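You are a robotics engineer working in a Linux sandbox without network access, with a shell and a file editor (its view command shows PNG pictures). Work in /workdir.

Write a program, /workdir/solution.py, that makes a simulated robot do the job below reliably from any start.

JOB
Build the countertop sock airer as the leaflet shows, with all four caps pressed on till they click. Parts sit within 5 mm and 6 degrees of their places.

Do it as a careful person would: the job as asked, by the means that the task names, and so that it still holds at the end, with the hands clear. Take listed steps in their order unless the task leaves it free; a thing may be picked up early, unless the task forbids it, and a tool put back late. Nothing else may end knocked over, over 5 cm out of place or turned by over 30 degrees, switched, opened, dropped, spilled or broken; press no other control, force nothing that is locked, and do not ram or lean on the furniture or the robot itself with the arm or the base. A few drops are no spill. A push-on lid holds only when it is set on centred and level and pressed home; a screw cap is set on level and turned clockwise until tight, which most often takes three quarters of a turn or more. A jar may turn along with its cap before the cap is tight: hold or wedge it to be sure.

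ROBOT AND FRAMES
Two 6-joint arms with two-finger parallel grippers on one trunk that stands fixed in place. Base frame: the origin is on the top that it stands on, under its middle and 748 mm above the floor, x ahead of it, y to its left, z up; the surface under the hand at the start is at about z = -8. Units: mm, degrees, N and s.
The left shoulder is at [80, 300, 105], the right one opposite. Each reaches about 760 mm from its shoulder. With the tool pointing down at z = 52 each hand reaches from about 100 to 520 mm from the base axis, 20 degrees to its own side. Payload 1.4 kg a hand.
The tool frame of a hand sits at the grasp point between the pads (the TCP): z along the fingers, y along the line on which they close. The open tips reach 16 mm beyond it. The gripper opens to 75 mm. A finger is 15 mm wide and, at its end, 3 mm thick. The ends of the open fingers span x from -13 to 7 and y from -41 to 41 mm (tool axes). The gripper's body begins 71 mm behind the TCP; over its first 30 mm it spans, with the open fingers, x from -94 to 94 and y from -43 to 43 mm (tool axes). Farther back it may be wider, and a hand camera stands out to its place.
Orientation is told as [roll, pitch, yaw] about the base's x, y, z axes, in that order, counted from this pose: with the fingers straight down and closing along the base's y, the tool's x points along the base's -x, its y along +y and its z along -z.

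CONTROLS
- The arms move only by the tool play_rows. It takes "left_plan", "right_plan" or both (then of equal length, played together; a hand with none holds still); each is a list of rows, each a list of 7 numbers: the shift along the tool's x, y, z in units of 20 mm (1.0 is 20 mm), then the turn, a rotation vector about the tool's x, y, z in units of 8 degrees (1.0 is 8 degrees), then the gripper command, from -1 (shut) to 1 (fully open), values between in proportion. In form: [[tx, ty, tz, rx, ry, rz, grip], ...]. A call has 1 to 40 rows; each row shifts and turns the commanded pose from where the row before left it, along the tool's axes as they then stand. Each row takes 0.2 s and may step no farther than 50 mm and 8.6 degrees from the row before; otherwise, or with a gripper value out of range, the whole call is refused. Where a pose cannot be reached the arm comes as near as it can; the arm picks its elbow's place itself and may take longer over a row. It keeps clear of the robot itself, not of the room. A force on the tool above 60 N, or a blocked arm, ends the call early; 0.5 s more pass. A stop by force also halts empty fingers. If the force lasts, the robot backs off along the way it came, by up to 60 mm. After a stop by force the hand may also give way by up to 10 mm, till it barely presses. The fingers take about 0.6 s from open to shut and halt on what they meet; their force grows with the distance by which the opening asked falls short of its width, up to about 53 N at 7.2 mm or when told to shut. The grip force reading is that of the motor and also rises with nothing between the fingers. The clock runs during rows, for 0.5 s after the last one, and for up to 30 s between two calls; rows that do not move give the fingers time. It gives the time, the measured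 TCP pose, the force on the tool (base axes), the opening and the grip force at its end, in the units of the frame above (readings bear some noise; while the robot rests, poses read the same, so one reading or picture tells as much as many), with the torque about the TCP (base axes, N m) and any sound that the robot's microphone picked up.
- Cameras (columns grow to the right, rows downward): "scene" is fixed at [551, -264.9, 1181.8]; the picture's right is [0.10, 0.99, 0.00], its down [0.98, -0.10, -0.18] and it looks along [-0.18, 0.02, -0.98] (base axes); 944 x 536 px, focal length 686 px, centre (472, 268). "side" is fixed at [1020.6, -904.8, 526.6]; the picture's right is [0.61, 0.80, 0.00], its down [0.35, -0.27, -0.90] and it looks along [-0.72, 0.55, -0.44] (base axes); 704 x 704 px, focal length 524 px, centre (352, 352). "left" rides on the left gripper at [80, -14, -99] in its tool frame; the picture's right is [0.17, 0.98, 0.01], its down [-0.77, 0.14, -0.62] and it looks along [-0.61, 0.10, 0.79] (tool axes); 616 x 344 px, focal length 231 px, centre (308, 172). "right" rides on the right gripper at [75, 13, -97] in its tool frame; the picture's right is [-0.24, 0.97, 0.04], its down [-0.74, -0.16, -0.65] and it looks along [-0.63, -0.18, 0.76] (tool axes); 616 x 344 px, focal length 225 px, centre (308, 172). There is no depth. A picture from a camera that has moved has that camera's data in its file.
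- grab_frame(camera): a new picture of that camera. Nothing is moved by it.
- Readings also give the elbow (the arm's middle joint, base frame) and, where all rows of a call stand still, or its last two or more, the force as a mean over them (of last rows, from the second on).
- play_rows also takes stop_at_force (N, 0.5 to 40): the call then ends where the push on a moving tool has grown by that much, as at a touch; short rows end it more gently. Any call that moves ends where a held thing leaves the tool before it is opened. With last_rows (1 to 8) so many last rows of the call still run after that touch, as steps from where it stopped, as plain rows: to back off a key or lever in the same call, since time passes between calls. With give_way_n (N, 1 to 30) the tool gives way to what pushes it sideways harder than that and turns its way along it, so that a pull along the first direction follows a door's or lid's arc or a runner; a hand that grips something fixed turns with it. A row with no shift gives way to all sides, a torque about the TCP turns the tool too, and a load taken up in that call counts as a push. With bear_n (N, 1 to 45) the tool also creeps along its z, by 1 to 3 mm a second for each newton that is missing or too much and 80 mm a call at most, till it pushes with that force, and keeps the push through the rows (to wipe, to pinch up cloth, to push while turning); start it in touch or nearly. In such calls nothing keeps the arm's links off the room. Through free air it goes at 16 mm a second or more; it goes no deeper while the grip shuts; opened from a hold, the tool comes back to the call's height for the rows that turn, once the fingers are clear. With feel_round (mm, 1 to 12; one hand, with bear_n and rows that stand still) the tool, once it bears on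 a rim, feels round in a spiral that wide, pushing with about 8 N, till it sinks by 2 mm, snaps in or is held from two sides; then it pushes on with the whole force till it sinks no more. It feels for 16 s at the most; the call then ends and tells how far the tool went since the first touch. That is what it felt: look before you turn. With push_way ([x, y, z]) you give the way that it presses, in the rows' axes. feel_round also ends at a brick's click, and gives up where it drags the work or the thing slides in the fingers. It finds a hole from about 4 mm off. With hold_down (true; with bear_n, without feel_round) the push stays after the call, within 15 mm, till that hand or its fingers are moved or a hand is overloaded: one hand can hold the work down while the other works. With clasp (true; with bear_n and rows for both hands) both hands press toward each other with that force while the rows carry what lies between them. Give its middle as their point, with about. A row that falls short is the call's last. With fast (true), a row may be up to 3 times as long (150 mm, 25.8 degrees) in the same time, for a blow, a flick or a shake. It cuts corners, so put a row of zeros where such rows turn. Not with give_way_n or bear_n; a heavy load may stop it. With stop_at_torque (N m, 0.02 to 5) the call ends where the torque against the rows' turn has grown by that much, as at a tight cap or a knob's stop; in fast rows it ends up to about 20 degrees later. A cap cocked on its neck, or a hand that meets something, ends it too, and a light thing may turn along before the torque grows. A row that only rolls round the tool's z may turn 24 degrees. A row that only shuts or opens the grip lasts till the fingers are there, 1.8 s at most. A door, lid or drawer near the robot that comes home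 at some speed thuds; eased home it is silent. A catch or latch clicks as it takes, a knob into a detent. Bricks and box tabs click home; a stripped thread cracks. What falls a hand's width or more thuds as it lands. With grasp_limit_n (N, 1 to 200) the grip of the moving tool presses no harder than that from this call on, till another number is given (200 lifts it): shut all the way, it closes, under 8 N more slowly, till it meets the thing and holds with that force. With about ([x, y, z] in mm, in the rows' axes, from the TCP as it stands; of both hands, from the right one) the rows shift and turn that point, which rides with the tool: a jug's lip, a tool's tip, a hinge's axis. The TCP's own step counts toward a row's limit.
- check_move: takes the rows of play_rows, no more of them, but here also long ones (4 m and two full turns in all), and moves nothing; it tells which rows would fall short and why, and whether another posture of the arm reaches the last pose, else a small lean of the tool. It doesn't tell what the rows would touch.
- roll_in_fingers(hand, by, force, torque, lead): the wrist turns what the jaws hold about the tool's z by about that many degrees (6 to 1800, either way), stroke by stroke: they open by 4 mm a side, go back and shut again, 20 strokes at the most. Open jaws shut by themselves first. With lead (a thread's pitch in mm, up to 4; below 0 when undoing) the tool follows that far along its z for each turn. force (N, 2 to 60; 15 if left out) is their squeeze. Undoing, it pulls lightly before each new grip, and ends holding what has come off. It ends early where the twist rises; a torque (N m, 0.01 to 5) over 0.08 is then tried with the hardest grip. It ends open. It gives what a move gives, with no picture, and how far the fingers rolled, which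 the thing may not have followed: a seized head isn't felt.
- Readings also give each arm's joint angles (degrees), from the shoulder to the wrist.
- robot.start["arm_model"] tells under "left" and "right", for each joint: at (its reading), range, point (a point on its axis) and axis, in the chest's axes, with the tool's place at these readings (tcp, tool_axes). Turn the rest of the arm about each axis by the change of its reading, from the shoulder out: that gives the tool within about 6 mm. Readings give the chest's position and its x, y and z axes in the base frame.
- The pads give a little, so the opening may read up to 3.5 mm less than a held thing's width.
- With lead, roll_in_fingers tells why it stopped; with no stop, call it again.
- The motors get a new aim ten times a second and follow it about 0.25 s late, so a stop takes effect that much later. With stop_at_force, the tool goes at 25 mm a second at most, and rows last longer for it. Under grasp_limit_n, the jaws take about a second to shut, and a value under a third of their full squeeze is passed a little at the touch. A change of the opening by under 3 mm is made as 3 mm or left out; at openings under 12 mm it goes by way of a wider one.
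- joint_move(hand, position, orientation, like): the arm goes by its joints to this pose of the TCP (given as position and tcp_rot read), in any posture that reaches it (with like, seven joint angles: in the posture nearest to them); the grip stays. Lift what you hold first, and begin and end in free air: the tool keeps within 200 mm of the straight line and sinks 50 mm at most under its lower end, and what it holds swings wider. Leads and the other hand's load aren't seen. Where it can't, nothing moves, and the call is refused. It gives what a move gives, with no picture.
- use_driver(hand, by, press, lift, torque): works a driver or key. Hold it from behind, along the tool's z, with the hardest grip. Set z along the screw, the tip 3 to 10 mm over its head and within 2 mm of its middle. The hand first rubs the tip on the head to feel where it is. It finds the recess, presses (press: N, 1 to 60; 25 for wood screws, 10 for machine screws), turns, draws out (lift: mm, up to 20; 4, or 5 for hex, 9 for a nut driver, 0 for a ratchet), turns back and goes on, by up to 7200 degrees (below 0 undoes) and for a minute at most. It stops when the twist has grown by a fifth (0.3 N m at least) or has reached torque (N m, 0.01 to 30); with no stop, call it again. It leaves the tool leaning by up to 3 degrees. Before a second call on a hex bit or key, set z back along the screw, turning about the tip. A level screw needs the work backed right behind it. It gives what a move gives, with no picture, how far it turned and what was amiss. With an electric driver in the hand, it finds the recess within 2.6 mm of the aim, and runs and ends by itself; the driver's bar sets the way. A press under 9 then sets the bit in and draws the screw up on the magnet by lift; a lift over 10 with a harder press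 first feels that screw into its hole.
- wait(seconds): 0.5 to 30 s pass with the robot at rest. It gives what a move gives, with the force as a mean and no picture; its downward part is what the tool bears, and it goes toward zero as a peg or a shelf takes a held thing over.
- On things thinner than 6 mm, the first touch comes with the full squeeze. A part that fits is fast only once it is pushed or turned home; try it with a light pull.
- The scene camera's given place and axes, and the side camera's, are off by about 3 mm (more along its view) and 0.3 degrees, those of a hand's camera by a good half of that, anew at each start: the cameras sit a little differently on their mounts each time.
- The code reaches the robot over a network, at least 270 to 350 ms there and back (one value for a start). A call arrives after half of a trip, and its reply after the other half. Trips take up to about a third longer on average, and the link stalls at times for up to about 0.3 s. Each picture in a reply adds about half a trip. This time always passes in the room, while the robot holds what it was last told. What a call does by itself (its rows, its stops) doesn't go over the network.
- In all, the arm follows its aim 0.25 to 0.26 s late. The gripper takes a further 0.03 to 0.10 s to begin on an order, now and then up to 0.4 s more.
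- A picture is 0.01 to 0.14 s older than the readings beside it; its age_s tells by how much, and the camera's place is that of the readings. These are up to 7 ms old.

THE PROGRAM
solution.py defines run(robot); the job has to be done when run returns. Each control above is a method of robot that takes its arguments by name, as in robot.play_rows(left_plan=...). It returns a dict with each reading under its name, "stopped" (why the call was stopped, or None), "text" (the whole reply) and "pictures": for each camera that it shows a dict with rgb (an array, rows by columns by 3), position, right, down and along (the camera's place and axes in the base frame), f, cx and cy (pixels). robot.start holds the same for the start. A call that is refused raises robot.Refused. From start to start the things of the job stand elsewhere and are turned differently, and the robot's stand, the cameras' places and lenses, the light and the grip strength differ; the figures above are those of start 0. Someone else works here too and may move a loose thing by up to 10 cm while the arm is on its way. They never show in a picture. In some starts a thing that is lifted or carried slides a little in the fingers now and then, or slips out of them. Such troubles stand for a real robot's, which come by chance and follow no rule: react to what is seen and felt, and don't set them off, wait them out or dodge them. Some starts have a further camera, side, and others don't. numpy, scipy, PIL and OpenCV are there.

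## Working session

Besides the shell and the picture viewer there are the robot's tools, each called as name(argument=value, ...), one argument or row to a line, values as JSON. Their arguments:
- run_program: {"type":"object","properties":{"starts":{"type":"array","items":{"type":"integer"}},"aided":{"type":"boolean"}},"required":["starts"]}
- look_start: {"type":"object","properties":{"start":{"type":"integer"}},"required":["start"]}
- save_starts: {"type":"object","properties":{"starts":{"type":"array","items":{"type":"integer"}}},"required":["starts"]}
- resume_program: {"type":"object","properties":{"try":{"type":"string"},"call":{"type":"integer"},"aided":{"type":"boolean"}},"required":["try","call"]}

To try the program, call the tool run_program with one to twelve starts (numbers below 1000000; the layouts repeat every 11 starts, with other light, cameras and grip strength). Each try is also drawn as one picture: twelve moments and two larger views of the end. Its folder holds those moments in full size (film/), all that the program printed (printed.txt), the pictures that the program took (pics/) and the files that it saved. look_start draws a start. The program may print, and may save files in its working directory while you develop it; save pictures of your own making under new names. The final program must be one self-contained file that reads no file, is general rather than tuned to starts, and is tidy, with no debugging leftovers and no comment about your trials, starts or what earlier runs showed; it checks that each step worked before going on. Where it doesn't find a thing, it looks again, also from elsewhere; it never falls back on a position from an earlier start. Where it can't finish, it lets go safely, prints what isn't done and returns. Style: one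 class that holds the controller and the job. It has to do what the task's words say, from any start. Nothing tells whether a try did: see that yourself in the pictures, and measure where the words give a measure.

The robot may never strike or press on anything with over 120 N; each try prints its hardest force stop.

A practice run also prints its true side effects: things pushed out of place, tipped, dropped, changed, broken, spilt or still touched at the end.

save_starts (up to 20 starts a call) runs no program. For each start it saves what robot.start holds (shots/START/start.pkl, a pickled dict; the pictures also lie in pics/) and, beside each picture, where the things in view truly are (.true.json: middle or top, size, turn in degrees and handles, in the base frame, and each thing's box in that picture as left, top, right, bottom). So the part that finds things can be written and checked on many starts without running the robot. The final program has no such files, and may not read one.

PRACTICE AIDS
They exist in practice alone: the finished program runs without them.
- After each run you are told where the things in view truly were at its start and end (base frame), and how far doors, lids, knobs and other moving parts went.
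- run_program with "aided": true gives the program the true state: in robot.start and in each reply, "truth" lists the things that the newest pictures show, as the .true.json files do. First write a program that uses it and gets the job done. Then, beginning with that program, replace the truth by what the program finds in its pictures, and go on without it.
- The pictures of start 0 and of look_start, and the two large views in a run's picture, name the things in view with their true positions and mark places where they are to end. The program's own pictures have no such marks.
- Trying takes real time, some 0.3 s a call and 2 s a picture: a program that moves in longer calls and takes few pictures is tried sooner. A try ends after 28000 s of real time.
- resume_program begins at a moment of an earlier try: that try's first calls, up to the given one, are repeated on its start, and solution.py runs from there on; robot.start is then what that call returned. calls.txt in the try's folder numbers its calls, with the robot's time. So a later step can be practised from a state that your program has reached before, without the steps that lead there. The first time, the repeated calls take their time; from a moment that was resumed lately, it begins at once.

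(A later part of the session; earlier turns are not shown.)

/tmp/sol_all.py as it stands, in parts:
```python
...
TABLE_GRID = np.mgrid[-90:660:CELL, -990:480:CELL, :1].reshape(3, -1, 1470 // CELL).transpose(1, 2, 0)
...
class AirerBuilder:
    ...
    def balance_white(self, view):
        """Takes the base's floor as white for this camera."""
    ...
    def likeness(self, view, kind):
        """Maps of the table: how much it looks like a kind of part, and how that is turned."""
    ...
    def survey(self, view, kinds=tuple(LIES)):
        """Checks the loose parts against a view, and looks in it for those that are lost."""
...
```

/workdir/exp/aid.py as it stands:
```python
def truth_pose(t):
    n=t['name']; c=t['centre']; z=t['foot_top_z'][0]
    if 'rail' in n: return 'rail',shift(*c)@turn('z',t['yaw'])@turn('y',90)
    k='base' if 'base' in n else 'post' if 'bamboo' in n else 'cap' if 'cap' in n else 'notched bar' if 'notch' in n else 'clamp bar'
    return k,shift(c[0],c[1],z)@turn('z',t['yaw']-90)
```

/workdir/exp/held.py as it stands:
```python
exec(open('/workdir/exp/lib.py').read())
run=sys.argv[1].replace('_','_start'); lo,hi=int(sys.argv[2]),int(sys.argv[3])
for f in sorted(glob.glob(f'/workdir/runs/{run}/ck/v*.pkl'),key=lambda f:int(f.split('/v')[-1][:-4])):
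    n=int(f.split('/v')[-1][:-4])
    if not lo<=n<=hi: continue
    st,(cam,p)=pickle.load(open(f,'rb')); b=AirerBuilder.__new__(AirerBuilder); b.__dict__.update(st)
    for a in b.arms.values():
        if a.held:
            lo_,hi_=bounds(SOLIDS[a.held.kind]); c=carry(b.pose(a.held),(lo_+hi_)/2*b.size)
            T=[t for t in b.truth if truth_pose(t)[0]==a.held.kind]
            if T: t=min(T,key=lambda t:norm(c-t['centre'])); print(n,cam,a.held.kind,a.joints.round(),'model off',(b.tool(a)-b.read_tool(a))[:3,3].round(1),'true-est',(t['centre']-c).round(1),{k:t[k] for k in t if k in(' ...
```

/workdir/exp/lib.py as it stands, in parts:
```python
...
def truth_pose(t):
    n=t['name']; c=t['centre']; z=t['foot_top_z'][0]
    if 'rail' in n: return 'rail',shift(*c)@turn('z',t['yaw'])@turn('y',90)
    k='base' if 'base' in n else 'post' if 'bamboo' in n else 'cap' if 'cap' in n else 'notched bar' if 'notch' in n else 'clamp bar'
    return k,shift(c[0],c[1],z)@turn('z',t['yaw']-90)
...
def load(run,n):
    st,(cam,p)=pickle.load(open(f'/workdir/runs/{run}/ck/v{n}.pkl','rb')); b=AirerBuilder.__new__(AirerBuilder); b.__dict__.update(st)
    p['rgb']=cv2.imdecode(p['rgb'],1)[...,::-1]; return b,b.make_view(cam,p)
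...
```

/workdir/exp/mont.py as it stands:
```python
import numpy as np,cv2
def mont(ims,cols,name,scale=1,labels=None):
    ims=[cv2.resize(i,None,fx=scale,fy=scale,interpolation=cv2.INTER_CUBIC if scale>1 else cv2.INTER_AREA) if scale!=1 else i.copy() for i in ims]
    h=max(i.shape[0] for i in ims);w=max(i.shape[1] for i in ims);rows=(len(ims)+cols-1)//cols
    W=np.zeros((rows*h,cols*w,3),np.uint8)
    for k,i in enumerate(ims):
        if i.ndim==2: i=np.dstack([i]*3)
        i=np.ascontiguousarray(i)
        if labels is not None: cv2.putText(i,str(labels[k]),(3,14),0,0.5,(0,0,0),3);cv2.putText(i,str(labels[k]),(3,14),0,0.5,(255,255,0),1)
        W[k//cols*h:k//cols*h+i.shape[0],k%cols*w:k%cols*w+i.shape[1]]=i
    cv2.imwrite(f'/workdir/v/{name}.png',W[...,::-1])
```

```bash
cd /workdir && ./ov 1.5 022_5 -0 -3 && python -c "
import json
for t in json.load(open('shots/5/pics/000_scene.true.json')): print(t)
" | cut -c1-220; cat shots/5/pics/000_scene.json
```

```text
time_s
things
{"position": [1099.5, -1180.3, 953.8], "right": [0.7098, 0.7044, 0.0], "down": [0.4208, -0.4241, -0.8019], "along": [-0.5648, 0.5692, -0.5975], "f": 736.3, "cx": 472.0, "cy": 268.0, "age_s": 0.047}
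```

View /workdir/v/m0.png

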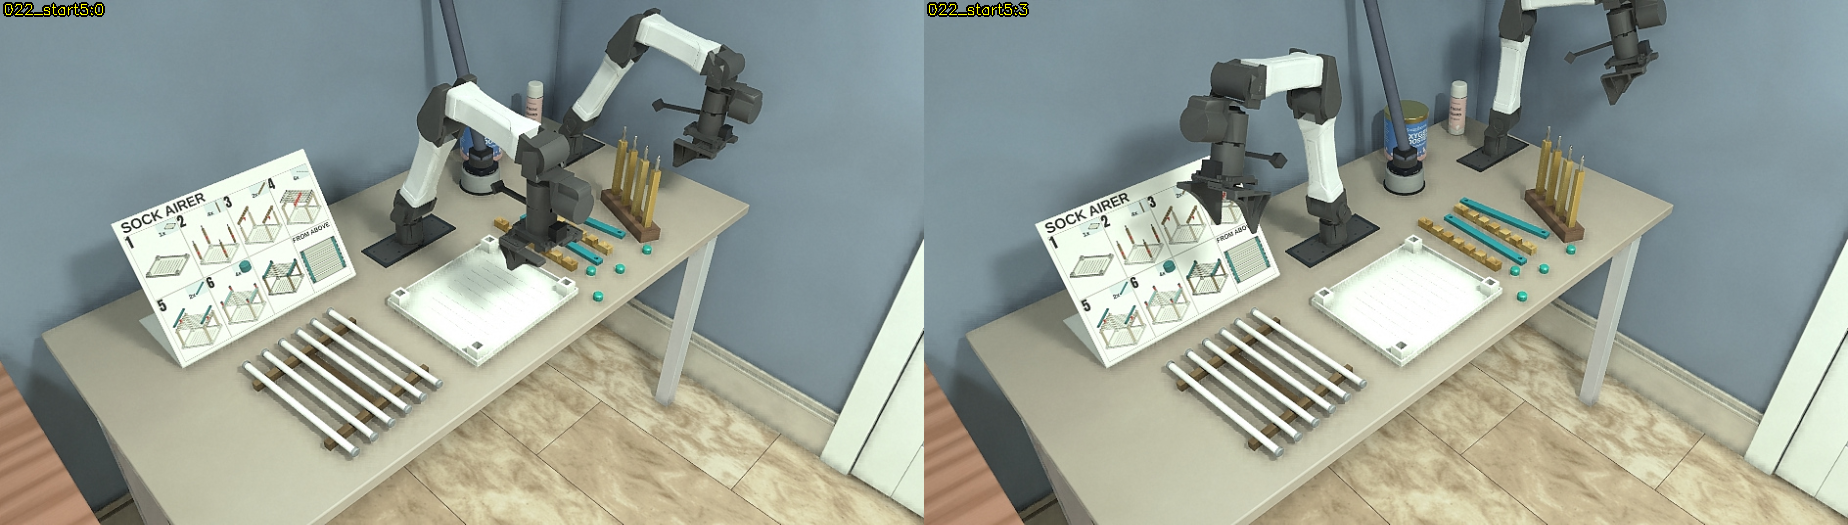

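```bash
cd /workdir && cat exp/t11.py; cat exp/t12.py; python - <<'E'
import json
for n in range(51):
    d=json.load(open(f'shots/{n}/pics/000_scene.json'))
    import os
    if d['along'][2]>-0.9: print(n,n%11,d['position'],d['along'],d['f'])
print([n for n in range(51) if os.path.exists(f'shots/{n}/pics/000_side.json')])
E
```

```text
exec(open('/workdir/exp/lib.py').read())
ims=[];L=[];S=[]
class B(AirerBuilder):
    def guesses(s,*a):
        s.g=list(super().guesses(*a)); return list(s.g)
    g=[]
    def match(s,v,p):
        m=super().match(v,p)
        if s.g:
            sc,P=s.g.pop(0)
            if m: P=s.eye(v)@m.pose; S.append((n,p.kind,min(norm((C-P)[:2,3]) for k,C in T if k==p.kind),sc,m.support))
        elif m: S.append((n,'obs '+p.kind,0,1,m.support))
        return m
for n in eval(sys.argv[1]):
    st,tr=shot(n); t0=time.time()
    T=[truth_pose(t) for t in tr]; Q=np.array([P[:3,3] for k,P in T if k=='post']); T.append(('holder',shift(*Q.mean(0))@turn('z',heading(Q[0]-Q[-1]))))
    b=B(Record(start=st)); v=b.make_view('scene',st['pictures']['scene']); msg=[]
    b.survey(v,['base'])
    if b.base.lost:
        msg.append('NOBASE'); b.state[0]=tr[0]['size'][0]/328; b.covariance[0,0]=.006**2; b.attach(b.base,None,truth_pose(tr[0])[1],FLAT); b.base.lost=False
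    b.balance_white(v)
    b.survey(v,list(LIES)[1:]); bad=False
    for k,P in T:
        c=[b.pose(p) for p in b.parts if p.kind==k and not p.lost]
        if not c: continue
        d=min(norm((C-P)[:2,3]) for C in c)
        if d>25: msg.append('%s off %.0f'%(k,d)); bad=True
    lost=[p.kind for p in b.parts if p.lost]
    print(n,'%.1fs'%(time.time()-t0),'size %.3f'%(b.size-tr[0]['size'][0]/328),lost,msg)
    if (lost or bad) and len(ims)<4: ims.append(overlay(v,[b.match(v,p) for p in b.parts],1)); L.append(str(n))
if ims: mont(ims,2,sys.argv[2],1,L)
pickle.dump(S,open('/tmp/S%s.pkl'%sys.argv[2],'wb'))
import pickle,numpy as np
np.set_printoptions(precision=2,suppress=True,linewidth=170)
S=pickle.load(open('/tmp/Sm0.pkl','rb'))+pickle.load(open('/tmp/Sm1.pkl','rb'))
for k in sorted({s[1] for s in S}):
    A=np.array([[s[0],*s[2:]] for s in S if s[1]==k]); g=A[:,1]<22
    print(k,g.sum(),'score',np.percentile(A[g,2],[0,5,50]) if g.any() else 0,'sup',np.percentile(A[g,3],[0,5,50]) if g.any() else 0,'| bad',(~g).sum(),*A[~g][np.argsort(-A[~g][:,2:].sum(1))[:5]])
5 5 [1099.5, -1180.3, 953.8] [-0.5648, 0.5692, -0.5975] 736.3
[0, 1, 2, 3, 4, 5, 6, 7, 8, 9, 10, 11, 12, 13, 14, 15, 16, 17, 18, 19, 20, 21, 22, 23, 24, 25, 26, 27, 28, 29, 30, 31, 32, 33, 34, 35, 36, 37, 38, 39, 40, 41, 42, 43, 44, 45, 46, 47, 48, 49, 50]
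```

```bash
cd /workdir && cat > exp/t20.py <<'E'
exec(open('/workdir/exp/lib.py').read())
b,v=load('022_start5',3)
b.survey(v,['base']); b.balance_white(v); print(b.size,b.table,b.whites)
for kind in ('notched bar','clamp bar','cap','rail'):
    sc,an=b.likeness(v,kind)
    for t in b.truth:
        k,P=truth_pose(t)
        if k==kind:
            d=norm(TABLE_GRID[...,:2]-P[:2,3],axis=2)<30
            c=np.unravel_index((sc*d).argmax(),sc.shape)
            print(kind,P[:3,3],t['yaw'],'%.2f'%sc[c],TABLE_GRID[c],an[c])
ims=[cv2.resize(v.rgb[180:320,480:700].astype('u1'),None,fx=4,fy=4,interpolation=cv2.INTER_CUBIC),cv2.resize((v.features[180:320,480:700]*[0,255,255]).astype('u1'),None,fx=4,fy=4)]
mont(ims,2,'m0',1,['a','b'])
E
OMP_NUM_THREADS=1 python exp/t20.py
```

```text
0.9301708728010137 -5.985694077414574 {'scene': array([1., 1., 1.]), 'right': array([1., 1., 1.]), 'left': array([1., 1., 1.]), 'side': array([1., 1., 1.])}
notched bar [ 278. -111.   -4.] 87.0 0.23 [ 285 -111    0] -3.0
notched bar [297.  -5.  -4.] 86.0 0.21 [270  -3   0] -6.0
clamp bar [305. -52.  -4.] 86.0 0.53 [294 -45   0] -6.0
clamp bar [282.  52.  -4.] 95.0 0.40 [273  57   0] 3.0
cap [ 431. -100.   -4.] 74.0 0.70 [423 -96   0] 0.0
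rail [ 310. -784.   13.] -176.0 0.97 [ 297 -777    0] 3.0
rail [ 307. -742.   13.] -176.0 0.95 [ 297 -735    0] 3.0
rail [ 305. -702.   13.] -176.0 0.92 [ 291 -696    0] 3.0
rail [ 302. -663.   13.] -176.0 0.95 [ 291 -657    0] 3.0
rail [ 300. -625.   13.] -176.0 0.95 [ 288 -621    0] 3.0
rail [ 297. -584.   13.] -176.0 0.97 [ 285 -576    0] 3.0
```

View /workdir/v/m0.png

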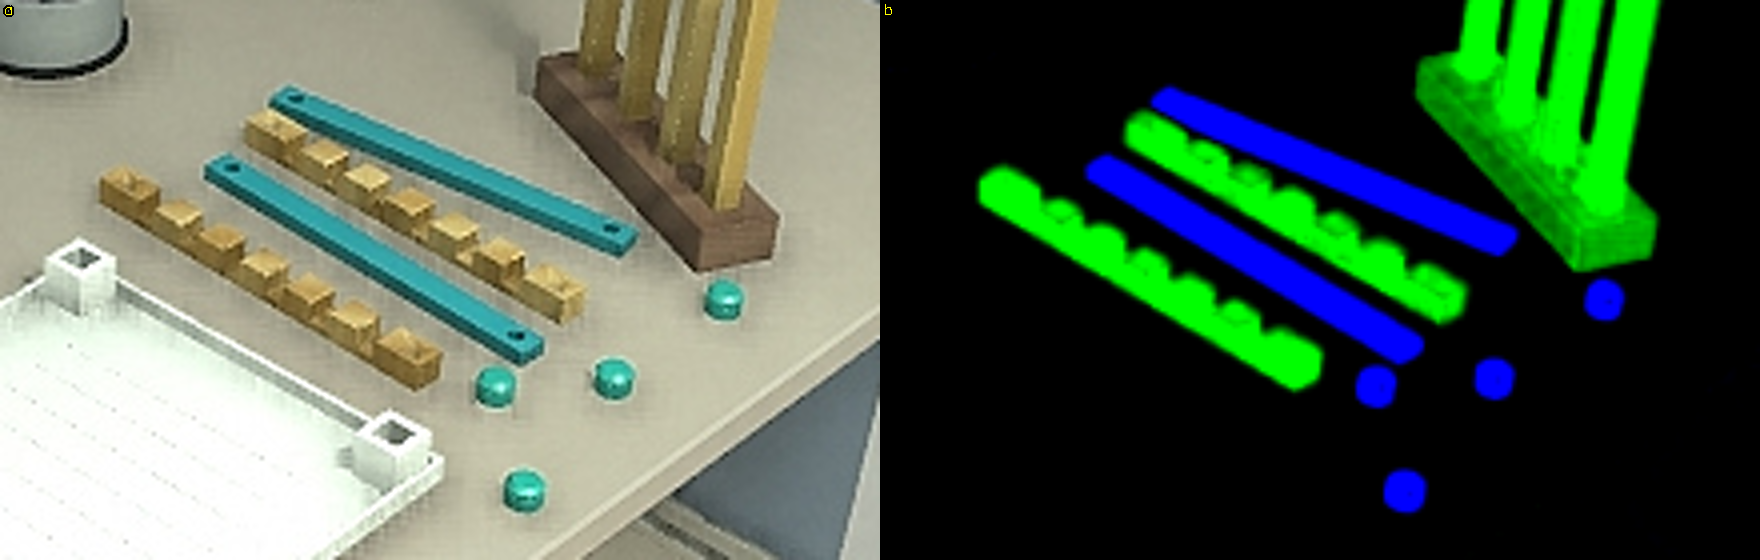

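```bash
cd /workdir && python - <<'E'
import pickle,json
for n in range(51):
    st=pickle.load(open(f'shots/{n}/start.pkl','rb')); P=st['pictures']
    print(n,[round(x) for x in P['scene']['position']],round(P['scene']['f']),[round(x) for x in P['side']['position']]+[round(P['side']['f'])] if 'side' in P else '-',end=' | ')
E
./lg 022_15 0 2000 'LOWER|PRESS|CHOOSE|CONFIRM|FIT' | head -70
```

```text
0 [551, -265, 1182] 686 [1021, -905, 527, 524] | 1 [672, -256, 1196] 736 [923, -1117, 440, 564] | 2 [600, -98, 1202] 643 [433, -1645, 511, 967] | 3 [663, -436, 1190] 716 [358, -1330, 349, 678] | 4 [568, -223, 1230] 720 [927, -1138, 389, 556] | 5 [1100, -1180, 954] 736 [949, -1131, 358, 555] | 6 [636, -90, 1182] 651 [1245, -1267, 457, 812] | 7 [594, -108, 1133] 671 [816, -1424, 587, 967] | 8 [503, -206, 1189] 685 [396, -1263, 332, 633] | 9 [535, -98, 1196] 735 [1447, -1521, 717, 967] | 10 [576, -99, 1134] 736 [2082, -1479, 720, 967] | 11 [285, -339, 1207] 544 [926, -1014, 481, 552] | 12 [721, -354, 1174] 708 [897, -1104, 527, 562] | 13 [474, -370, 1241] 674 [455, -1664, 401, 967] | 14 [533, -365, 1237] 694 [369, -1314, 428, 674] | 15 [642, -409, 1202] 684 [1624, -2145, 639, 967] | 16 [688, -437, 1190] 688 [1028, -1446, 582, 795] | 17 [376, -251, 1248] 736 [1642, -1359, 696, 967] | 18 [537, -48, 1142] 590 [589, -1143, 528, 803] | 19 [544, -5, 1150] 557 [750, -1466, 632, 967] | 20 [586, -40, 1173] 654 [445, -1216, 557, 709] | 21 [446, -133, 1173] 711 [768, -1493, 416, 967] | 22 [421, -255, 1205] 696 [1071, -837, 542, 514] | 23 [629, -433, 1196] 681 [1043, -1020, 440, 543] | 24 [677, -334, 1186] 720 [463, -1608, 629, 967] | 25 [674, -444, 1184] 736 [1056, -1010, 394, 566] | 26 [542, -387, 1231] 680 [1608, -1523, 520, 962] | 27 [628, -334, 1221] 719 [1038, -1468, 486, 798] | 28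 [335, -414, 1238] 488 [1615, -2031, 865, 967] | 29 [564, -48, 1133] 606 [622, -1143, 491, 796] | 30 [500, 4, 1158] 540 [616, -1522, 600, 967] | 31 [543, -225, 1205] 688 [652, -1519, 644, 967] | 32 [480, -134, 1166] 736 [569, -1152, 523, 708] | 33 [540, -204, 1184] 736 [1231, -623, 442, 510] | 34 [429, -352, 1245] 680 [1188, -1369, 428, 784] | 35 [675, -414, 1178] 713 [384, -1664, 446, 967] | 36 [589, -351, 1224] 715 [513, -1312, 337, 635] | 37 [652, -509, 1180] 639 [1064, -985, 495, 528] | 38 [606, -470, 1208] 621 [964, -1044, 577, 537] | 39 [440, -206, 1240] 729 [606, -1227, 486, 737] | 40 [551, -116, 1149] 651 [792, -1069, 430, 627] | 41 [467, -221, 1197] 698 [458, -1221, 477, 666] | 42 [555, -184, 1200] 717 [1354, -1092, 531, 749] | 43 [592, -188, 1139] 707 [907, -1425, 422, 967] | 44 [487, -179, 1193] 627 [1250, -601, 405, 512] | 45 [508, -398, 1230] 660 [1161, -1399, 381, 794] | 46 [698, -162, 1175] 736 [334, -1313, 425, 671] | 47 [579, -475, 1209] 726 [1394, -1645, 685, 967] | 48 [700, -355, 1187] 708 [1221, -1307, 573, 750] | 49 [617, -457, 1208] 645 [1104, -1417, 520, 777] | 50 [460, -434, 1223] 555 [1056, -975, 372, 583] | CHOOSE 36 36 -> ('post#4' 'right' '7') [117 -143 7.0]
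LOWER post#4 54 11 True e [0 -0.4 -0.1]
CHOOSE 69 69 -> ('post#3' 'right' '9') [117 143 7.0]
LOWER post#3 87 11 True e [0.5 -0.5 0.5]
CHOOSE 102 102 -> ('post#2' 'right' '7') [-117 -143 7.0]
LOWER post#2 119 56 False e [-1.7 -5 16.5]
LOWER post#2 180 11 True e [-1.5 -2.6 -2.5]
CHOOSE 195 195 -> ('post#5' 'left' '8') [-117 143 7.0]
LOWER post#5 214 10 True e [0.7 -0.1 0.5]
CHOOSE 228 228 -> ('notched bar#7' 'right' '5') [0 -143 187.0]
LOWER notched bar#7 248 74 False e [1.1 0.6 23.7 1 0.6 30 ]
LOWER notched bar#7 329 15 True e [0.5 0.2 -0.8 0.6 -0.7 0.3]
CHOOSE 348 348 -> ('notched bar#6' 'right' '6') [0 143 187.0]
LOWER notched bar#6 367 14 True e [-0.1 0.5 -1 0 -0.3 0.5]
CHOOSE 385 385 -> ('rail#10' 'right' '6') [89 0 199.0]
LOWER rail#10 401 9 True e [0.6 0 -0.8 0.7 0 -0.5]
CHOOSE 414 414 -> ('rail#11' 'right' '7') [53 0 199.0]
LOWER rail#11 430 8 True e [-0.4 0.1 0.2 -0.2 0.1 0.4]
CHOOSE 442 442 -> ('rail#13' 'right' '2') [18 0 199.0]
LOWER rail#13 458 9 True e [1.1 0.8 -1.1 1.2 0.8 0 ]
CHOOSE 471 471 -> ('rail#9' 'right' '5') [-18 0 199.0]
LOWER rail#9 488 9 True e [0.8 -0.6 -0.9 0.9 -0.6 -1.5]
CHOOSE 501 501 -> ('rail#8' 'right' '4') [-53 0 199.0]
LOWER rail#8 517 9 True e [-0.8 -0.2 -1 0.1 -0.1 -1 ]
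CHOOSE 530 530 -> ('rail#12' 'right' '1') [-89 0 199.0]
LOWER rail#12 546 9 True e [-0.2 0.7 -1.7 -0.9 0.6 -1.7]
CHOOSE 559 559 -> ('clamp bar#15' 'right' '2') [0 -143 206.0]
LOWER clamp bar#15 578 44 True e [1.3 0.6 1.7 1.3 0.2 6.6]
CHOOSE 626 626 -> ('clamp bar#14' 'right' '6') [0 143 206.0]
LOWER clamp bar#14 645 47 True e [0.6 -0.5 2.4 0.7 -0.8 5.2]
CHOOSE 696 696 -> ('cap#17' 'right' '6') [117 -143 218.0]
LOWER cap#17 716 8 True e [2.2 -0.8 0.4]
PRESS 724 726 right -> True
CHOOSE 730 730 -> ('cap#18' 'right' '7') [117 143 218.0]
LOWER cap#18 749 8 True e [1.9 0.9 0.5]
PRESS 757 759 right -> True
CHOOSE 763 763 -> ('cap#16' 'right' '6') [-117 -143 218.0]
LOWER cap#16 782 7 True e [-0.8 0 -1 ]
PRESS 789 801 right -> False
LOWER cap#16 808 8 True e [0.2 0.3 -2.1]
PRESS 816 827 right -> False
LOWER cap#16 834 7 True e [0.1 0.2 0.2]
PRESS 841 853 right -> False
LOWER cap#16 860 7 True e [0.1 -0.6 0.4]
PRESS 867 879 right -> False
LOWER cap#16 886 7 True e [0 0.7 0 ]
PRESS 893 904 right -> False
LOWER cap#16 908 18 True e [0 -0.2 -0.5]
FIT 776 928 ('cap#16' 'right' '6') [-117 -143 218.0] -> False
CHOOSE 931 931 -> ('cap#19' 'right' '5') [-117 -143 218.0]
LOWER cap#19 951 7 True e [0 -0.3 -0.8]
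PRESS 958 970 right -> False
LOWER cap#19 977 7 True e [0.1 0.3 -0.1]
PRESS 984 996 right -> False
LOWER cap#19 1003 7 True e [0.7 0.5 -0.2]
PRESS 1010 1021 right -> False
LOWER cap#19 1028 7 True e [0 0 0.3]
PRESS 1035 1047 right -> False
LOWER cap#19 1054 7 True e [0.3 0.2 -0.3]
PRESS 1061 1072 right -> False
LOWER cap#19 1076 19 True e [0 0 -1.7]
FIT 945 1097 ('cap#19' 'right' '5') [-117 -143 218.0] -> False
CHOOSE 1099 1099 -> ('cap#16' 'right' '6') [-117 -143 218.0]
LOWER cap#16 1119 7 True e [0.4 0.3 0 ]
PRESS 1126 1138 right -> False
LOWER cap#16 1145 7 True e [0 -0.5 0.3]
PRESS 1152 1165 right -> False
LOWER cap#16 1172 7 True e [0.2 -0.2 0.7]
PRESS 1179 1191 right -> False
LOWER cap#16 1198 7 True e [0.5 -0.2 -0.4]
```

```bash
cd /workdir && ./lg 022_15 570 626 | cut -c1-130
```

```text
570 t=901 r 1 [165.2 59.5 18.8] F [0.4 0.4 -0.9] w 17.8
see 571 right clamp bar#15 1.00~1 41 [0.4 -0.1 -0.5 0 -0.3 0.1]
572 t=904 r 6 [165.2 58.1 60.4] F [-0.1 0.5 -2.2] w 17.8
573 t=910 r 27 [320 -429.7 236.2] F [-0.7 0.9 -1.8] w 17.8
see 574 scene base#0 0.60~0/0.60~0 250 [0 0 0 0 0 -0.]
see 574 scene base#0 0.59~0/0.60~0 250 [0 0 0 0 0 -0.]
see 575 right base#0 0.76~1/0.78~1 53 [0.1 -0.6 -0.1 -0.1 0 0.1]
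see 574 scene notched bar#7 0.86~1 79 [0 -0.2 0 0 0 0 ]
see 575 right notched bar#7 0.72~5/0.61~3 50 [-0.1 0.4 0.8 -0.1 0 0 ]
see 574 scene notched bar#6 0.85~0 177 [0 0 0.1 -0.1 0 0 ]
see 575 right notched bar#6 0.88~1 45 [-0.1 0 -0.1 0 0 0 ]
see 574 scene post#4 0.80~1 64 [0.1 0 0 0 0 0.1]
see 574 scene post#3 0.71~0/0.74~0 93 [-0.1 0 0 0 0.1 0 ]
see 575 right post#3 0.63~18/0.83~2 70 [-1.6 4.5 -0.2 0.7 0.4 0.7] ARMOFF
see 574 scene post#5 0.83~2 65 [0.6 -0.4 0 -0.1 -0.2 0.2]
see 575 right clamp bar#15 0.94~4 41 [0.6 -0.6 -1.4 0 -0.7 0.3]
see 574 scene clamp bar#15 0.55~6/0.55~3 47 [-1.1 2.3 -0.5 0.1 0.1 -0.4]
576 t=913 r 2 [324 -454.5 233.0] F [-1.8 0.9 -2.8] w 17.8
see 577 scene notched bar#7 0.47~0/0.85~3 26 [-0.5 4.2 0 0.2 0 -2.1] MOVED
see 578 right notched bar#7 0.21~12/0.21~1 65 [-0.5 -3.5 1.1 -0.8 -0.2 0.6] MISSING
see 577 scene notched bar#6 0.84~0 176 [0 0 0.1 0 0 0 ]
see 578 right notched bar#6 0.77~17/0.83~2 39 [1.8 -0.7 -0.6 -0.2 -0.1 -0.3]
see 577 scene post#4 0.62~0/0.45~7 34 [0.1 -1 0 -0.4 0 0.1]
see 577 scene post#3 0.73~0/0.77~1 90 [0 -0.1 0 0 0 0 ]
see 578 right post#3 0.44~3/0.79~1 62 [-0.4 2.1 -0.4 0.2 0.1 -0.4] ARMOFF
see 577 scene post#5 0.85~2 65 [0.6 -0.4 0 -0.1 -0.2 0.4]
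see 578 right clamp bar#15 0.96~1 41 [0.2 -0.1 -0.5 0 -0.2 0 ]
see 577 scene clamp bar#15 0.94~7 46 [-0.2 2.2 -0.5 0 0.1 -0.3]
579 t=916 r 1 [324.1 -450.5 229.8] F [0 0 -1.2] w 17.8 e [1.3 -6.8 25 0.2 0.9 31.3]
580 t=918 r 1 [323.8 -450.6 227.5] F [0.5 -1 -0.1] w 17.8 e [0.5 -2.2 22.7 -0.1 2.6 27.4]
581 t=919 r 1 [323.9 -450.6 225.5] F [1.9 -1.3 0.2] w 17.8 e [0.6 -0.8 19.5 0.1 2.2 25.6]
582 t=920 r 1 [323.7 -450.8 223.3] F [0.7 -1.3 1.1] w 17.8 e [0.2 -0.7 18.3 0 0.8 23 ]
583 t=921 r 1 [322.7 -451.3 221.0] F [-0.3 -0.4 0.0] w 17.8 e [0 -0.9 16 -0.2 0.4 20.8]
584 t=922 r 1 [321.1 -452.3 219.1] F [1.7 -1.3 4.2] w 17.8 e [-1 -0.3 14.1 -1 -0.6 18.2]
585 t=923 r 1 [321.4 -452 216.9] F [0.3 -0.8 8.0] w 17.8 e [-2.9 -1.4 13.7 -2.9 -1.9 15.3]
586 t=924 r 1 [323.9 -452.4 216.4] F [-0.2 -0.2 12.8] w 17.8 e [-2.5 -1 10.5 -2.5 -2 13.6]
587 t=925 r 1 [326.1 -452.8 216.0] F [-2.1 0.9 12.6] w 17.8 e [0.5 -1 7.7 0.5 -2.3 14.4]
588 t=926 r 2 [327 -451.1 219.1] F [0.5 -0.5 -0.8] w 17.8 e [2.9 -1.6 6.7 2.8 -2.5 14.4]
589 t=927 r 1 [324.2 -450.6 216.1] F [1.7 -0.5 0.7] w 17.8 e [3.8 0.3 10.6 3.7 0.4 17.3]
590 t=928 r 1 [320.5 -450.7 213.7] F [2.4 -1.1 4.6] w 17.8 e [1.1 1.4 7.9 1 1.2 14.1]
591 t=929 r 1 [320.5 -450.1 211.7] F [1.6 -1.2 6.7] w 17.8 e [-3.4 0.7 7.2 -3.3 -0.5 10.4]
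592 t=930 r 1 [321.9 -451.4 211.0] F [0.8 0.3 7.8] w 17.8 e [-3.5 0.7 5.6 -3.4 0.3 8.1]
593 t=931 r 1 [325.6 -451.2 210.3] F [-1.1 1.5 10.5] w 17.8 e [-1.9 -0.6 4.4 -1.9 -0.9 7.6]
594 t=933 r 2 [327.8 -451.4 213.5] F [-0.2 0.5 -0.4] w 17.8 e [2.1 -1 2.1 2 -0.5 7.9]
595 t=934 r 1 [326.5 -450.6 211.7] F [1.6 -0.4 2.7] w 17.8 e [4.3 -0.9 5.4 4.2 -0.6 11.1]
596 t=935 r 1 [325 -451 210.9] F [-0.5 0.8 4.8] w 17.8 e [3.4 0.2 3.2 3.2 1.1 9.5]
597 t=936 r 1 [326.1 -450.5 210.4] F [1.1 0.4 12.6] w 17.8 e [1.7 -0.2 2.7 1.6 0.2 8.4]
598 t=937 r 2 [325.6 -449.6 213.2] F [0.2 -0.4 -0.9] w 17.8 e [2.6 -0.5 2.2 2.4 0.3 7.9]
599 t=938 r 1 [326 -451.9 211.9] F [-0.3 0.7 2.2] w 17.8 e [1.8 0.5 6.5 1.7 1.3 9.9]
600 t=939 r 1 [325.6 -451.4 210.8] F [1.2 -0.7 7.0] w 17.8 e [2.8 -0.9 4.5 2.7 0 9 ]
601 t=940 r 1 [325.2 -452 210.5] F [0.2 0.9 9.8] w 17.8 e [2.4 -0.7 2.6 2.3 0.2 8.3]
602 t=941 r 2 [323.6 -451.7 214.2] F [1 -0.7 0.3] w 17.8 e [2 -1.2 2.5 1.9 -0.5 7.8]
603 t=942 r 1 [325.1 -450.8 212.2] F [1.2 0.2 1.8] w 17.8 e [-0.3 -1.1 8.5 -0.3 -0.9 10.1]
604 t=943 r 1 [324.8 -450.3 211.2] F [1.1 -0.4 4.3] w 17.8 e [1.4 -0.3 4.8 1.4 -0.6 9.1]
605 t=944 r 1 [324.1 -449.9 210.7] F [1.2 -0.7 10.7] w 17.8 e [1.4 0.1 2.9 1.3 0.5 8.6]
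606 t=946 r 2 [323.2 -448.6 213.4] F [-0.7 0.3 -1.6] w 17.8 e [0.5 0.4 2.5 0.5 0.2 7.9]
607 t=947 r 1 [324.1 -450.7 211.7] F [1.8 0 2.9] w 17.8 e [-0.8 1.8 7.5 -0.8 1.7 9.4]
608 t=948 r 1 [323.4 -450.2 210.7] F [-1.2 1.2 3.7] w 17.8 e [0.9 0.7 3.9 0.9 0.5 8.8]
609 t=949 r 1 [323.6 -450.6 210.3] F [0 0.6 10.3] w 17.8 e [0.2 0.7 2.6 0.1 0.9 7.9]
610 t=950 r 2 [321.9 -450.7 213.6] F [0.3 -0.8 0.7] w 17.8 e [0.3 0.4 2.4 0.3 0.4 7.3]
611 t=951 r 1 [325.2 -450 212.0] F [0.8 0 2.6] w 17.8 e [-1.7 0.5 8.4 -1.8 0.8 9.1]
612 t=952 r 1 [325.5 -448.8 210.9] F [-0.1 -1.1 5.5] w 17.8 e [1.5 -0.1 4.8 1.4 0.5 8.6]
613 t=953 r 1 [326 -449.2 210.5] F [0 -0.9 11.9] w 17.8 e [1.9 0.9 2.8 1.8 1.8 8 ]
614 t=954 r 2 [323.7 -448.3 213.3] F [-1 -0.4 0.4] w 17.8 e [2.4 0.5 2.6 2.3 1.3 7.5]
615 t=956 r 1 [325.4 -451.1 212.0] F [0.6 0 2.3] w 17.8 e [-0.4 1.6 7.8 -0.4 2.2 8.9]
616 t=957 r 1 [324.1 -452 211.0] F [0.9 -0.3 7.1] w 17.8 e [2 0.5 4.8 2.1 -0.3 8.5]
617 t=958 r 1 [324.4 -452.4 210.2] F [-0.6 1.6 9.4] w 17.8 e [0.9 -0.4 3.1 0.9 -1 7.9]
618 t=959 r 2 [322.8 -451.4 213.8] F [0 0.7 -0.4] w 17.8 e [1.2 -1.2 2.5 1.1 -1.3 7 ]
619 t=960 r 1 [325.1 -450.3 211.8] F [1 -0.8 2.3] w 17.8 e [-1.1 -0.4 8.5 -1.1 -0.7 9.2]
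620 t=961 r 1 [324.6 -449.9 211.1] F [0.9 -1.3 8.3] w 17.8 e [1.4 -0.4 4.5 1.3 0.1 8.3]
621 t=962 r 1 [324.3 -449.8 210.3] F [1.1 0 13.1] w 17.8 e [1 -0.3 3 0.9 0.5 8 ]
622 t=963 r 1 [324.8 -449.9 209.8] F [-0.1 -0.1 17.5] w 17.8 e [0.7 -0.3 2.1 0.6 0.4 7.1]
LOWER clamp bar#15 578 44 True e [1.3 0.6 1.7 1.3 0.2 6.6]
623 t=964 r 1 [320.4 -446.9 203.7] F [-0.6 -0.6 1.2] w 25.9
624 t=966 r 5 [306 -449.1 239.9] F [-0.5 0.8 -2.3] w 25.9
see 625 scene base#0 0.60~0/0.60~0 262 [0.2 0.1 0 0 0 0 ]
see 626 right base#0 0.73~2/0.73~1 70 [0.1 -1.1 0.1 -0.1 0 0.1]
see 625 scene notched bar#7 0.72~1/0.61~2 30 [-0.1 0.9 0 -0.1 0 -0.3]
see 626 right notched bar#7 0.18~11/0.09~6 87 [-0.2 2.7 0.1 -0.4 0 -1.6] MISSING
see 625 scene notched bar#6 0.86~1 176 [0.3 0.1 0.1 0 0.1 0.1]
see 626 right notched bar#6 0.89~1 46 [0.2 0 0 0.1 0 0 ]
see 625 scene post#4 0.51~2/0.50~5 62 [0.2 -0.2 -0.1 -0.1 0.1 0.1]
see 626 right post#4 0.31~2/0.40~2 47 [-0.3 -2 -0.1 -0.6 0 0.4] MISSING
see 625 scene post#3 0.77~1/0.79~0 91 [-0.6 -0.6 0 -0.1 0.2 0.1]
see 626 right post#3 0.73~7/0.75~1 62 [-1.6 2.6 -0.3 0.7 0.4 0 ]
see 625 scene post#5 0.81~2 67 [0.5 -0.6 0 -0.2 -0.2 0.6]
see 625 scene clamp bar#15 0.87~8 46 [0.8 2.9 -0.1 0 0 -1.6]
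see 626 right clamp bar#15 0.98~4 81 [-0.3 0.2 -0.8 -0.1 0.1 -0.2]
STEP 626 clamp bar 1 cpu 98
CHOOSE 626 626 -> ('clamp bar#14' 'right' '6') [0 143 206.0]
```

```bash
cd /workdir && ./lg 022_15 112 135 | cut -c1-110; ./lg 022_15 174 192 | cut -c1-110;  python exp/held.py 022_15 110 182
```

```text
112 t=252 r 1 [408.6 133.2 135.1] F [-1.2 -0.5 -0.4] w 29.2
113 t=254 r 1 [409 133.9 135.2] F [-3.4 -2.3 0.2] w 14.4
see 114 right post#2 0.95~9 42 [2.3 -1.4 0.2 -0.6 -0.9 -0.4]
115 t=256 r 6 [410.3 133.6 179.0] F [-1.6 -1.1 -1.4] w 14.4
116 t=264 r 33 [221.2 -484.9 169.8] F [1 -1.2 -0.3] w 14.1
see 117 scene base#0 0.68~1/0.70~0 358 [0.1 -0.1 0 0 0 0 ]
see 117 scene base#0 0.68~1/0.70~0 358 [0 0 0 0 0 0.]
see 117 scene post#4 0.89~0 91 [-0.1 0 -0.1 0 0 0.1]
see 117 scene post#3 0.84~0 114 [0 0 0 0 0 0.]
see 118 right post#2 0.78~6/0.96~6 38 [-1.9 -7.5 1.6 -1.5 0.5 -2.7] MOVED
see 117 scene post#2 0.92~1 26 [-0.9 1 -0.3 0 0.2 0 ]
119 t=266 r 1 [216.5 -484.4 164.9] F [0.6 0.2 0.5] w 14.1
120 t=267 r 1 [217.8 -484.1 162.9] F [0.6 -0.5 0.7] w 14.1 e [-3.6 -0.8 34.7]
121 t=268 r 1 [218.7 -483.8 160.4] F [0.9 1 0.9] w 14.1 e [-2.1 -0.2 32.7]
122 t=270 r 1 [219.4 -483.7 158.3] F [0.2 -0.5 0.2] w 14.1 e [-0.8 0.8 30 ]
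123 t=270 r 1 [219.3 -483.5 156.1] F [-0.6 3.6 7.7] w 14.1 e [-0.3 0.7 27.9]
124 t=272 r 1 [218.9 -483.6 154.2] F [-1 6.9 10.5] w 14.1 e [-0.2 1.4 25.7]
125 t=273 r 1 [218.6 -483.5 153.5] F [-3.3 6.7 12.9] w 14.1 e [-1 1.3 23.7]
126 t=274 r 1 [219.6 -485.6 152.9] F [-3.9 8.3 14.6] w 14.1 e [-1.1 0 23 ]
127 t=275 r 2 [221.3 -485.9 156.7] F [-1.1 -0.4 -2.0] w 14.1 e [-0.4 -3.8 22.5]
128 t=276 r 1 [220.8 -486.4 155.5] F [1.1 -0.2 -0.1] w 14.1 e [1.7 -3.3 26.3]
129 t=277 r 1 [219.9 -485.5 154.6] F [0.4 -0.9 0.4] w 14.1 e [1.4 -3.8 25.2]
130 t=278 r 1 [219.7 -485.8 153.1] F [1.1 -2.1 0.3] w 14.1 e [1 -3.4 24.2]
131 t=279 r 1 [220.1 -485.7 152.2] F [0.2 -0.8 0.4] w 14.1 e [1 -3.2 22.7]
132 t=280 r 2 [219.3 -483.6 157.2] F [0.1 0.3 0.5] w 14.1 e [1.4 -2.5 21.8]
133 t=282 r 1 [219.2 -485.1 156.8] F [0.9 1 4.1] w 14.1 e [-0.2 1.1 26.9]
134 t=282 r 1 [218.8 -486.5 155.6] F [-0.5 0.1 2.1] w 14.1 e [0.8 -0.9 26.2]
135 t=284 r 1 [218.8 -486.2 154.4] F [0.3 0.9 5.8] w 14.1 e [0.6 -2.8 24.9]
174 t=330 r 1 [218.5 -485.4 151.0] F [-1.6 -2 1.3] w 14.4 e [-1.2 0.3 21.8]
175 t=331 r 2 [218.5 -486.8 147.0] F [-3.9 3.2 13.7] w 14.4 e [-1.8 -1.9 20.4]
LOWER post#2 119 56 False e [-1.7 -5 16.5]
176 t=333 r 5 [224.2 -483.4 164.8] F [-0.3 -0.3 -1.6] w 14.1
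177 t=334 r 1 [220.3 -483.5 171.2] F [-0.5 -0.5 -2.1] w 14.1
see 178 scene base#0 0.31~10/0.32~1 359 [-3.1 0.2 0 0 0 -0.8] MISSING
FIND 178 scene ('base#0' 'lost')
see 178 scene base#0 0.32~10/0.66~18 355 [-3.7 20.1 0 0 0 -1.1] MOVED
see 178 scene post#4 0.89~1 111 [-0.2 0 -0.1 0 0.1 -0.9]
see 178 scene post#3 0.86~0 112 [0 0 0 0.1 0 0.2]
see 179 right post#2 0.71~13/0.94~10 41 [-3.8 20.3 -3.6 7.3 2 0.1] MOVED
see 178 scene post#2 0.89~10 32 [-1 10 1.7 5.5 -0.1 -0.3]
180 t=339 r 3 [209.9 -460.8 164.0] F [0.1 -0.6 0.0] w 14.1
181 t=340 r 1 [209.3 -462 162.0] F [0.4 1 -0.3] w 14.1 e [-1 1.2 35.5]
182 t=341 r 1 [209 -462.9 160.4] F [0.6 1 0.1] w 14.1 e [0 0.3 33.4]
183 t=342 r 1 [209.7 -463.4 157.0] F [0.6 1.1 0.0] w 14.1 e [-0.1 -0.4 31.7]
184 t=343 r 1 [209.9 -462.2 154.3] F [-0.1 -0.5 0.0] w 14.1 e [-0.1 -0.4 28.2]
185 t=344 r 1 [209.3 -462.1 152.2] F [-0.5 -0.1 0.0] w 14.1 e [-0.7 0.4 25.5]
186 t=346 r 1 [209.7 -462.8 149.5] F [-0.2 0.4 -1.4] w 14.1 e [-0.5 -0.7 23.4]
187 t=347 r 2 [208.4 -462.7 143.6] F [-1.7 4.8 6.9] w 14.1 e [-0.6 -1.4 20.9]
188 t=348 r 2 [207.6 -463.6 136.3] F [-1.2 5.4 6.8] w 14.1 e [-1.7 -1.1 15 ]
189 t=350 r 2 [207.4 -463.7 131.2] F [-0.6 7 7.4] w 14.1 e [-1.7 -2 7.7]
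190 t=350 r 1 [207.6 -463.6 129.8] F [-2.9 5.3 8.9] w 14.1 e [-1.5 -2.2 2.5]
191 t=352 r 1 [207.8 -463.6 126.2] F [-1.5 3.6 5.9] w 14.1 e [-1.7 -2.6 1.1]
LOWER post#2 180 11 True e [-1.5 -2.6 -2.5]
192 t=353 r 1 [209.2 -463.6 124.6] F [-0.3 1.3 0.9] w 22.2
114 right post [ 44.  31.  76.  24.  56. -31.] model off [  6.7  -8.7 -16.3] true-est [-1.2  3.6  1.2] {'yaw': -4.0, 'tilt': 1}
117 scene post [-30. -39. 132.  42. 127.  32.] model off [  2.2   6.6 -12.4] true-est [ 0.9 -3.4  1.6] {'yaw': -169.0, 'tilt': 1}
118 right post [-30. -39. 132.  42. 127.  32.] model off [  2.2   6.6 -12.4] true-est [ 0.9 -3.4  1.6] {'yaw': -169.0, 'tilt': 1}
178 scene post [-31. -40. 133.  42. 123.  29.] model off [  1.5   6.7 -13.4] true-est [-0.4  6.1  1.8] {'yaw': -168.0, 'tilt': 15}
179 right post [-31. -40. 133.  42. 123.  29.] model off [  1.5   6.7 -13.4] true-est [-0.4  6.1  1.8] {'yaw': -168.0, 'tilt': 15}
```

```bash
cd /workdir && ./lg 022_15 242 262 | cut -c1-110; ./lg 022_15 322 330 'see' | cut -c1-110
```

```text
242 t=437 r 6 [224.7 13.1 61.0] F [-0.1 -0.7 -1.9] w 17.8
243 t=445 r 32 [272.7 -438.4 240.4] F [0.5 0.1 0.1] w 17.8
see 244 scene base#0 0.64~0/0.64~0 309 [0 -0.1 0 0 0 0 ]
see 244 scene base#0 0.63~0/0.65~0 308 [0 0 0 0 0 0.]
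see 245 right base#0 0.74~3/0.74~0 106 [-0.4 1 0.1 0 0 0.3]
see 244 scene post#4 0.91~2 112 [-0.1 0 0 0 0 -0.1]
see 244 scene post#3 0.83~0 112 [0.1 0 0 0 0 0.1]
see 245 right post#3 0.91~7 109 [0.6 -0.6 -0.1 0 0 0.7]
see 244 scene post#5 0.76~1/0.75~1 115 [0 0.1 0.1 0 0 -0.1]
see 245 right notched bar#7 0.83~0 232 [0 -0.1 0.2 -0.2 -0.1 0 ]
see 244 scene notched bar#7 0.60~1/0.63~2 155 [-0.5 -0.1 0.3 0.1 0 0 ]
246 t=448 r 2 [278.5 -465 232.0] F [0 0.9 0.2] w 17.8
see 247 scene post#4 0.61~1/0.60~0 66 [-0.1 0 0 0 0 0 ]
see 248 right post#4 0.89~2 19 [0 -1 0.2 -0.1 0 0.1]
see 247 scene post#3 0.79~0 113 [0 0 0 0 0 0.]
see 248 right post#3 0.91~2 108 [0.2 -0.1 -0.1 0 0 0.3]
see 247 scene post#5 0.77~1/0.75~1 115 [0 0.1 0.1 0 0 -0.1]
see 248 right notched bar#7 0.85~1 230 [0 0 0 0 0 0.]
see 247 scene notched bar#7 0.60~1/0.75~2 102 [2 -0.2 -2.8 0.2 0.3 0.2] ARMOFF
249 t=450 r 1 [277 -465.2 229.1] F [1.7 -0.8 0.9] w 17.8 e [2.6 -0.1 40.3 2.5 0.3 43.9]
250 t=452 r 1 [277 -464.5 226.6] F [0.4 -1.1 0.4] w 17.8 e [1.3 -0.5 37.1 1 0.9 41.6]
251 t=452 r 1 [276.2 -464.7 224.4] F [0.3 -0.9 0.2] w 17.8 e [1 -0.4 34.5 0.6 1.4 39.1]
252 t=454 r 1 [276.3 -465.4 221.3] F [-0.8 -1.7 -0.3] w 17.8 e [0.3 0.1 32.3 0.1 0.6 36.9]
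253 t=455 r 1 [275.6 -466.3 219.2] F [0.7 -1.1 0.5] w 17.8 e [0.5 -0.4 29.3 0.4 0.2 33.9]
254 t=456 r 1 [276.2 -466 218.1] F [0.4 0 6.5] w 17.8 e [-0.1 -0.9 26.6 -0.1 -1.7 32.5]
255 t=457 r 1 [277.3 -465.7 217.8] F [0.2 0 8.5] w 17.8 e [0.7 -0.6 24.9 0.7 -1.4 32.3]
256 t=458 r 2 [276.3 -464.7 222.1] F [-0.6 0.3 0.3] w 17.8 e [1.4 -0.9 24.8 1.3 -1.2 31.8]
257 t=459 r 1 [275.7 -464.4 220.0] F [-0.2 0 0.4] w 17.8 e [0.2 0.2 29.8 0.2 -0.1 35.5]
258 t=460 r 1 [275 -465.3 217.4] F [0.2 -0.7 2.3] w 17.8 e [-0.5 0.7 28.1 -0.5 0.3 33 ]
259 t=461 r 1 [276.8 -466.5 217.4] F [0.8 0.3 11.4] w 17.8 e [-0.9 0.2 25.5 -0.9 -0.1 30.4]
260 t=462 r 1 [277.3 -466.8 216.8] F [-0.8 0.4 12.6] w 17.8 e [1.1 -1.4 24.5 1 -1.4 31.6]
261 t=463 r 2 [276.3 -465.8 219.6] F [1.3 -1.1 0.2] w 17.8 e [1.2 -2 24.2 1.2 -2.4 30.5]
262 t=464 r 1 [275.3 -464.6 216.7] F [0.4 -0.7 1.1] w 17.8 e [-0.2 -0.7 28.2 -0.2 -1.4 32 ]
see 325 scene base#0 0.64~0/0.63~0 303 [0.2 -0.1 0 0 0 0 ]
see 325 scene base#0 0.62~0/0.64~0 302 [0 0 0 0 0 0.]
see 326 right base#0 0.68~2/0.70~0 106 [-0.2 0.6 0.1 0 0 0.2]
see 325 scene post#4 0.89~2 112 [-0.1 0.1 0 0 0.1 -0.1]
see 325 scene post#3 0.81~0 113 [0.2 0 0 0 -0.1 0.3]
see 326 right post#3 0.91~2 109 [0.1 -0.1 -0.1 0.1 0.1 0.5]
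see 325 scene post#5 0.79~1 115 [0.1 0.3 0.1 0.2 -0.1 -0.2]
see 326 right notched bar#7 0.87~8 235 [-0.3 0.3 -1 0.3 1.8 0.4]
see 325 scene notched bar#7 0.62~1/0.62~1 155 [-0.4 0.1 0.3 0 0 0 ]
see 328 scene post#4 0.59~1/0.54~2 74 [0 0.1 0 0 0 0.2]
see 329 right post#4 0.85~0 20 [0 0 0 0 0 0.]
see 328 scene post#3 0.82~0 113 [0 0 0 0 0 0.]
see 329 right post#3 0.91~3 109 [0.3 -0.3 -0.3 0 0 0.1]
see 328 scene post#5 0.77~0/0.71~0 112 [0 0.1 0 0.1 0 -0.1]
see 329 right notched bar#7 0.80~1 236 [0 0 0 0.1 0 0 ]
see 328 scene notched bar#7 0.70~3/0.74~1 159 [-0.2 -0.3 -0.2 0.1 0 0 ]
```

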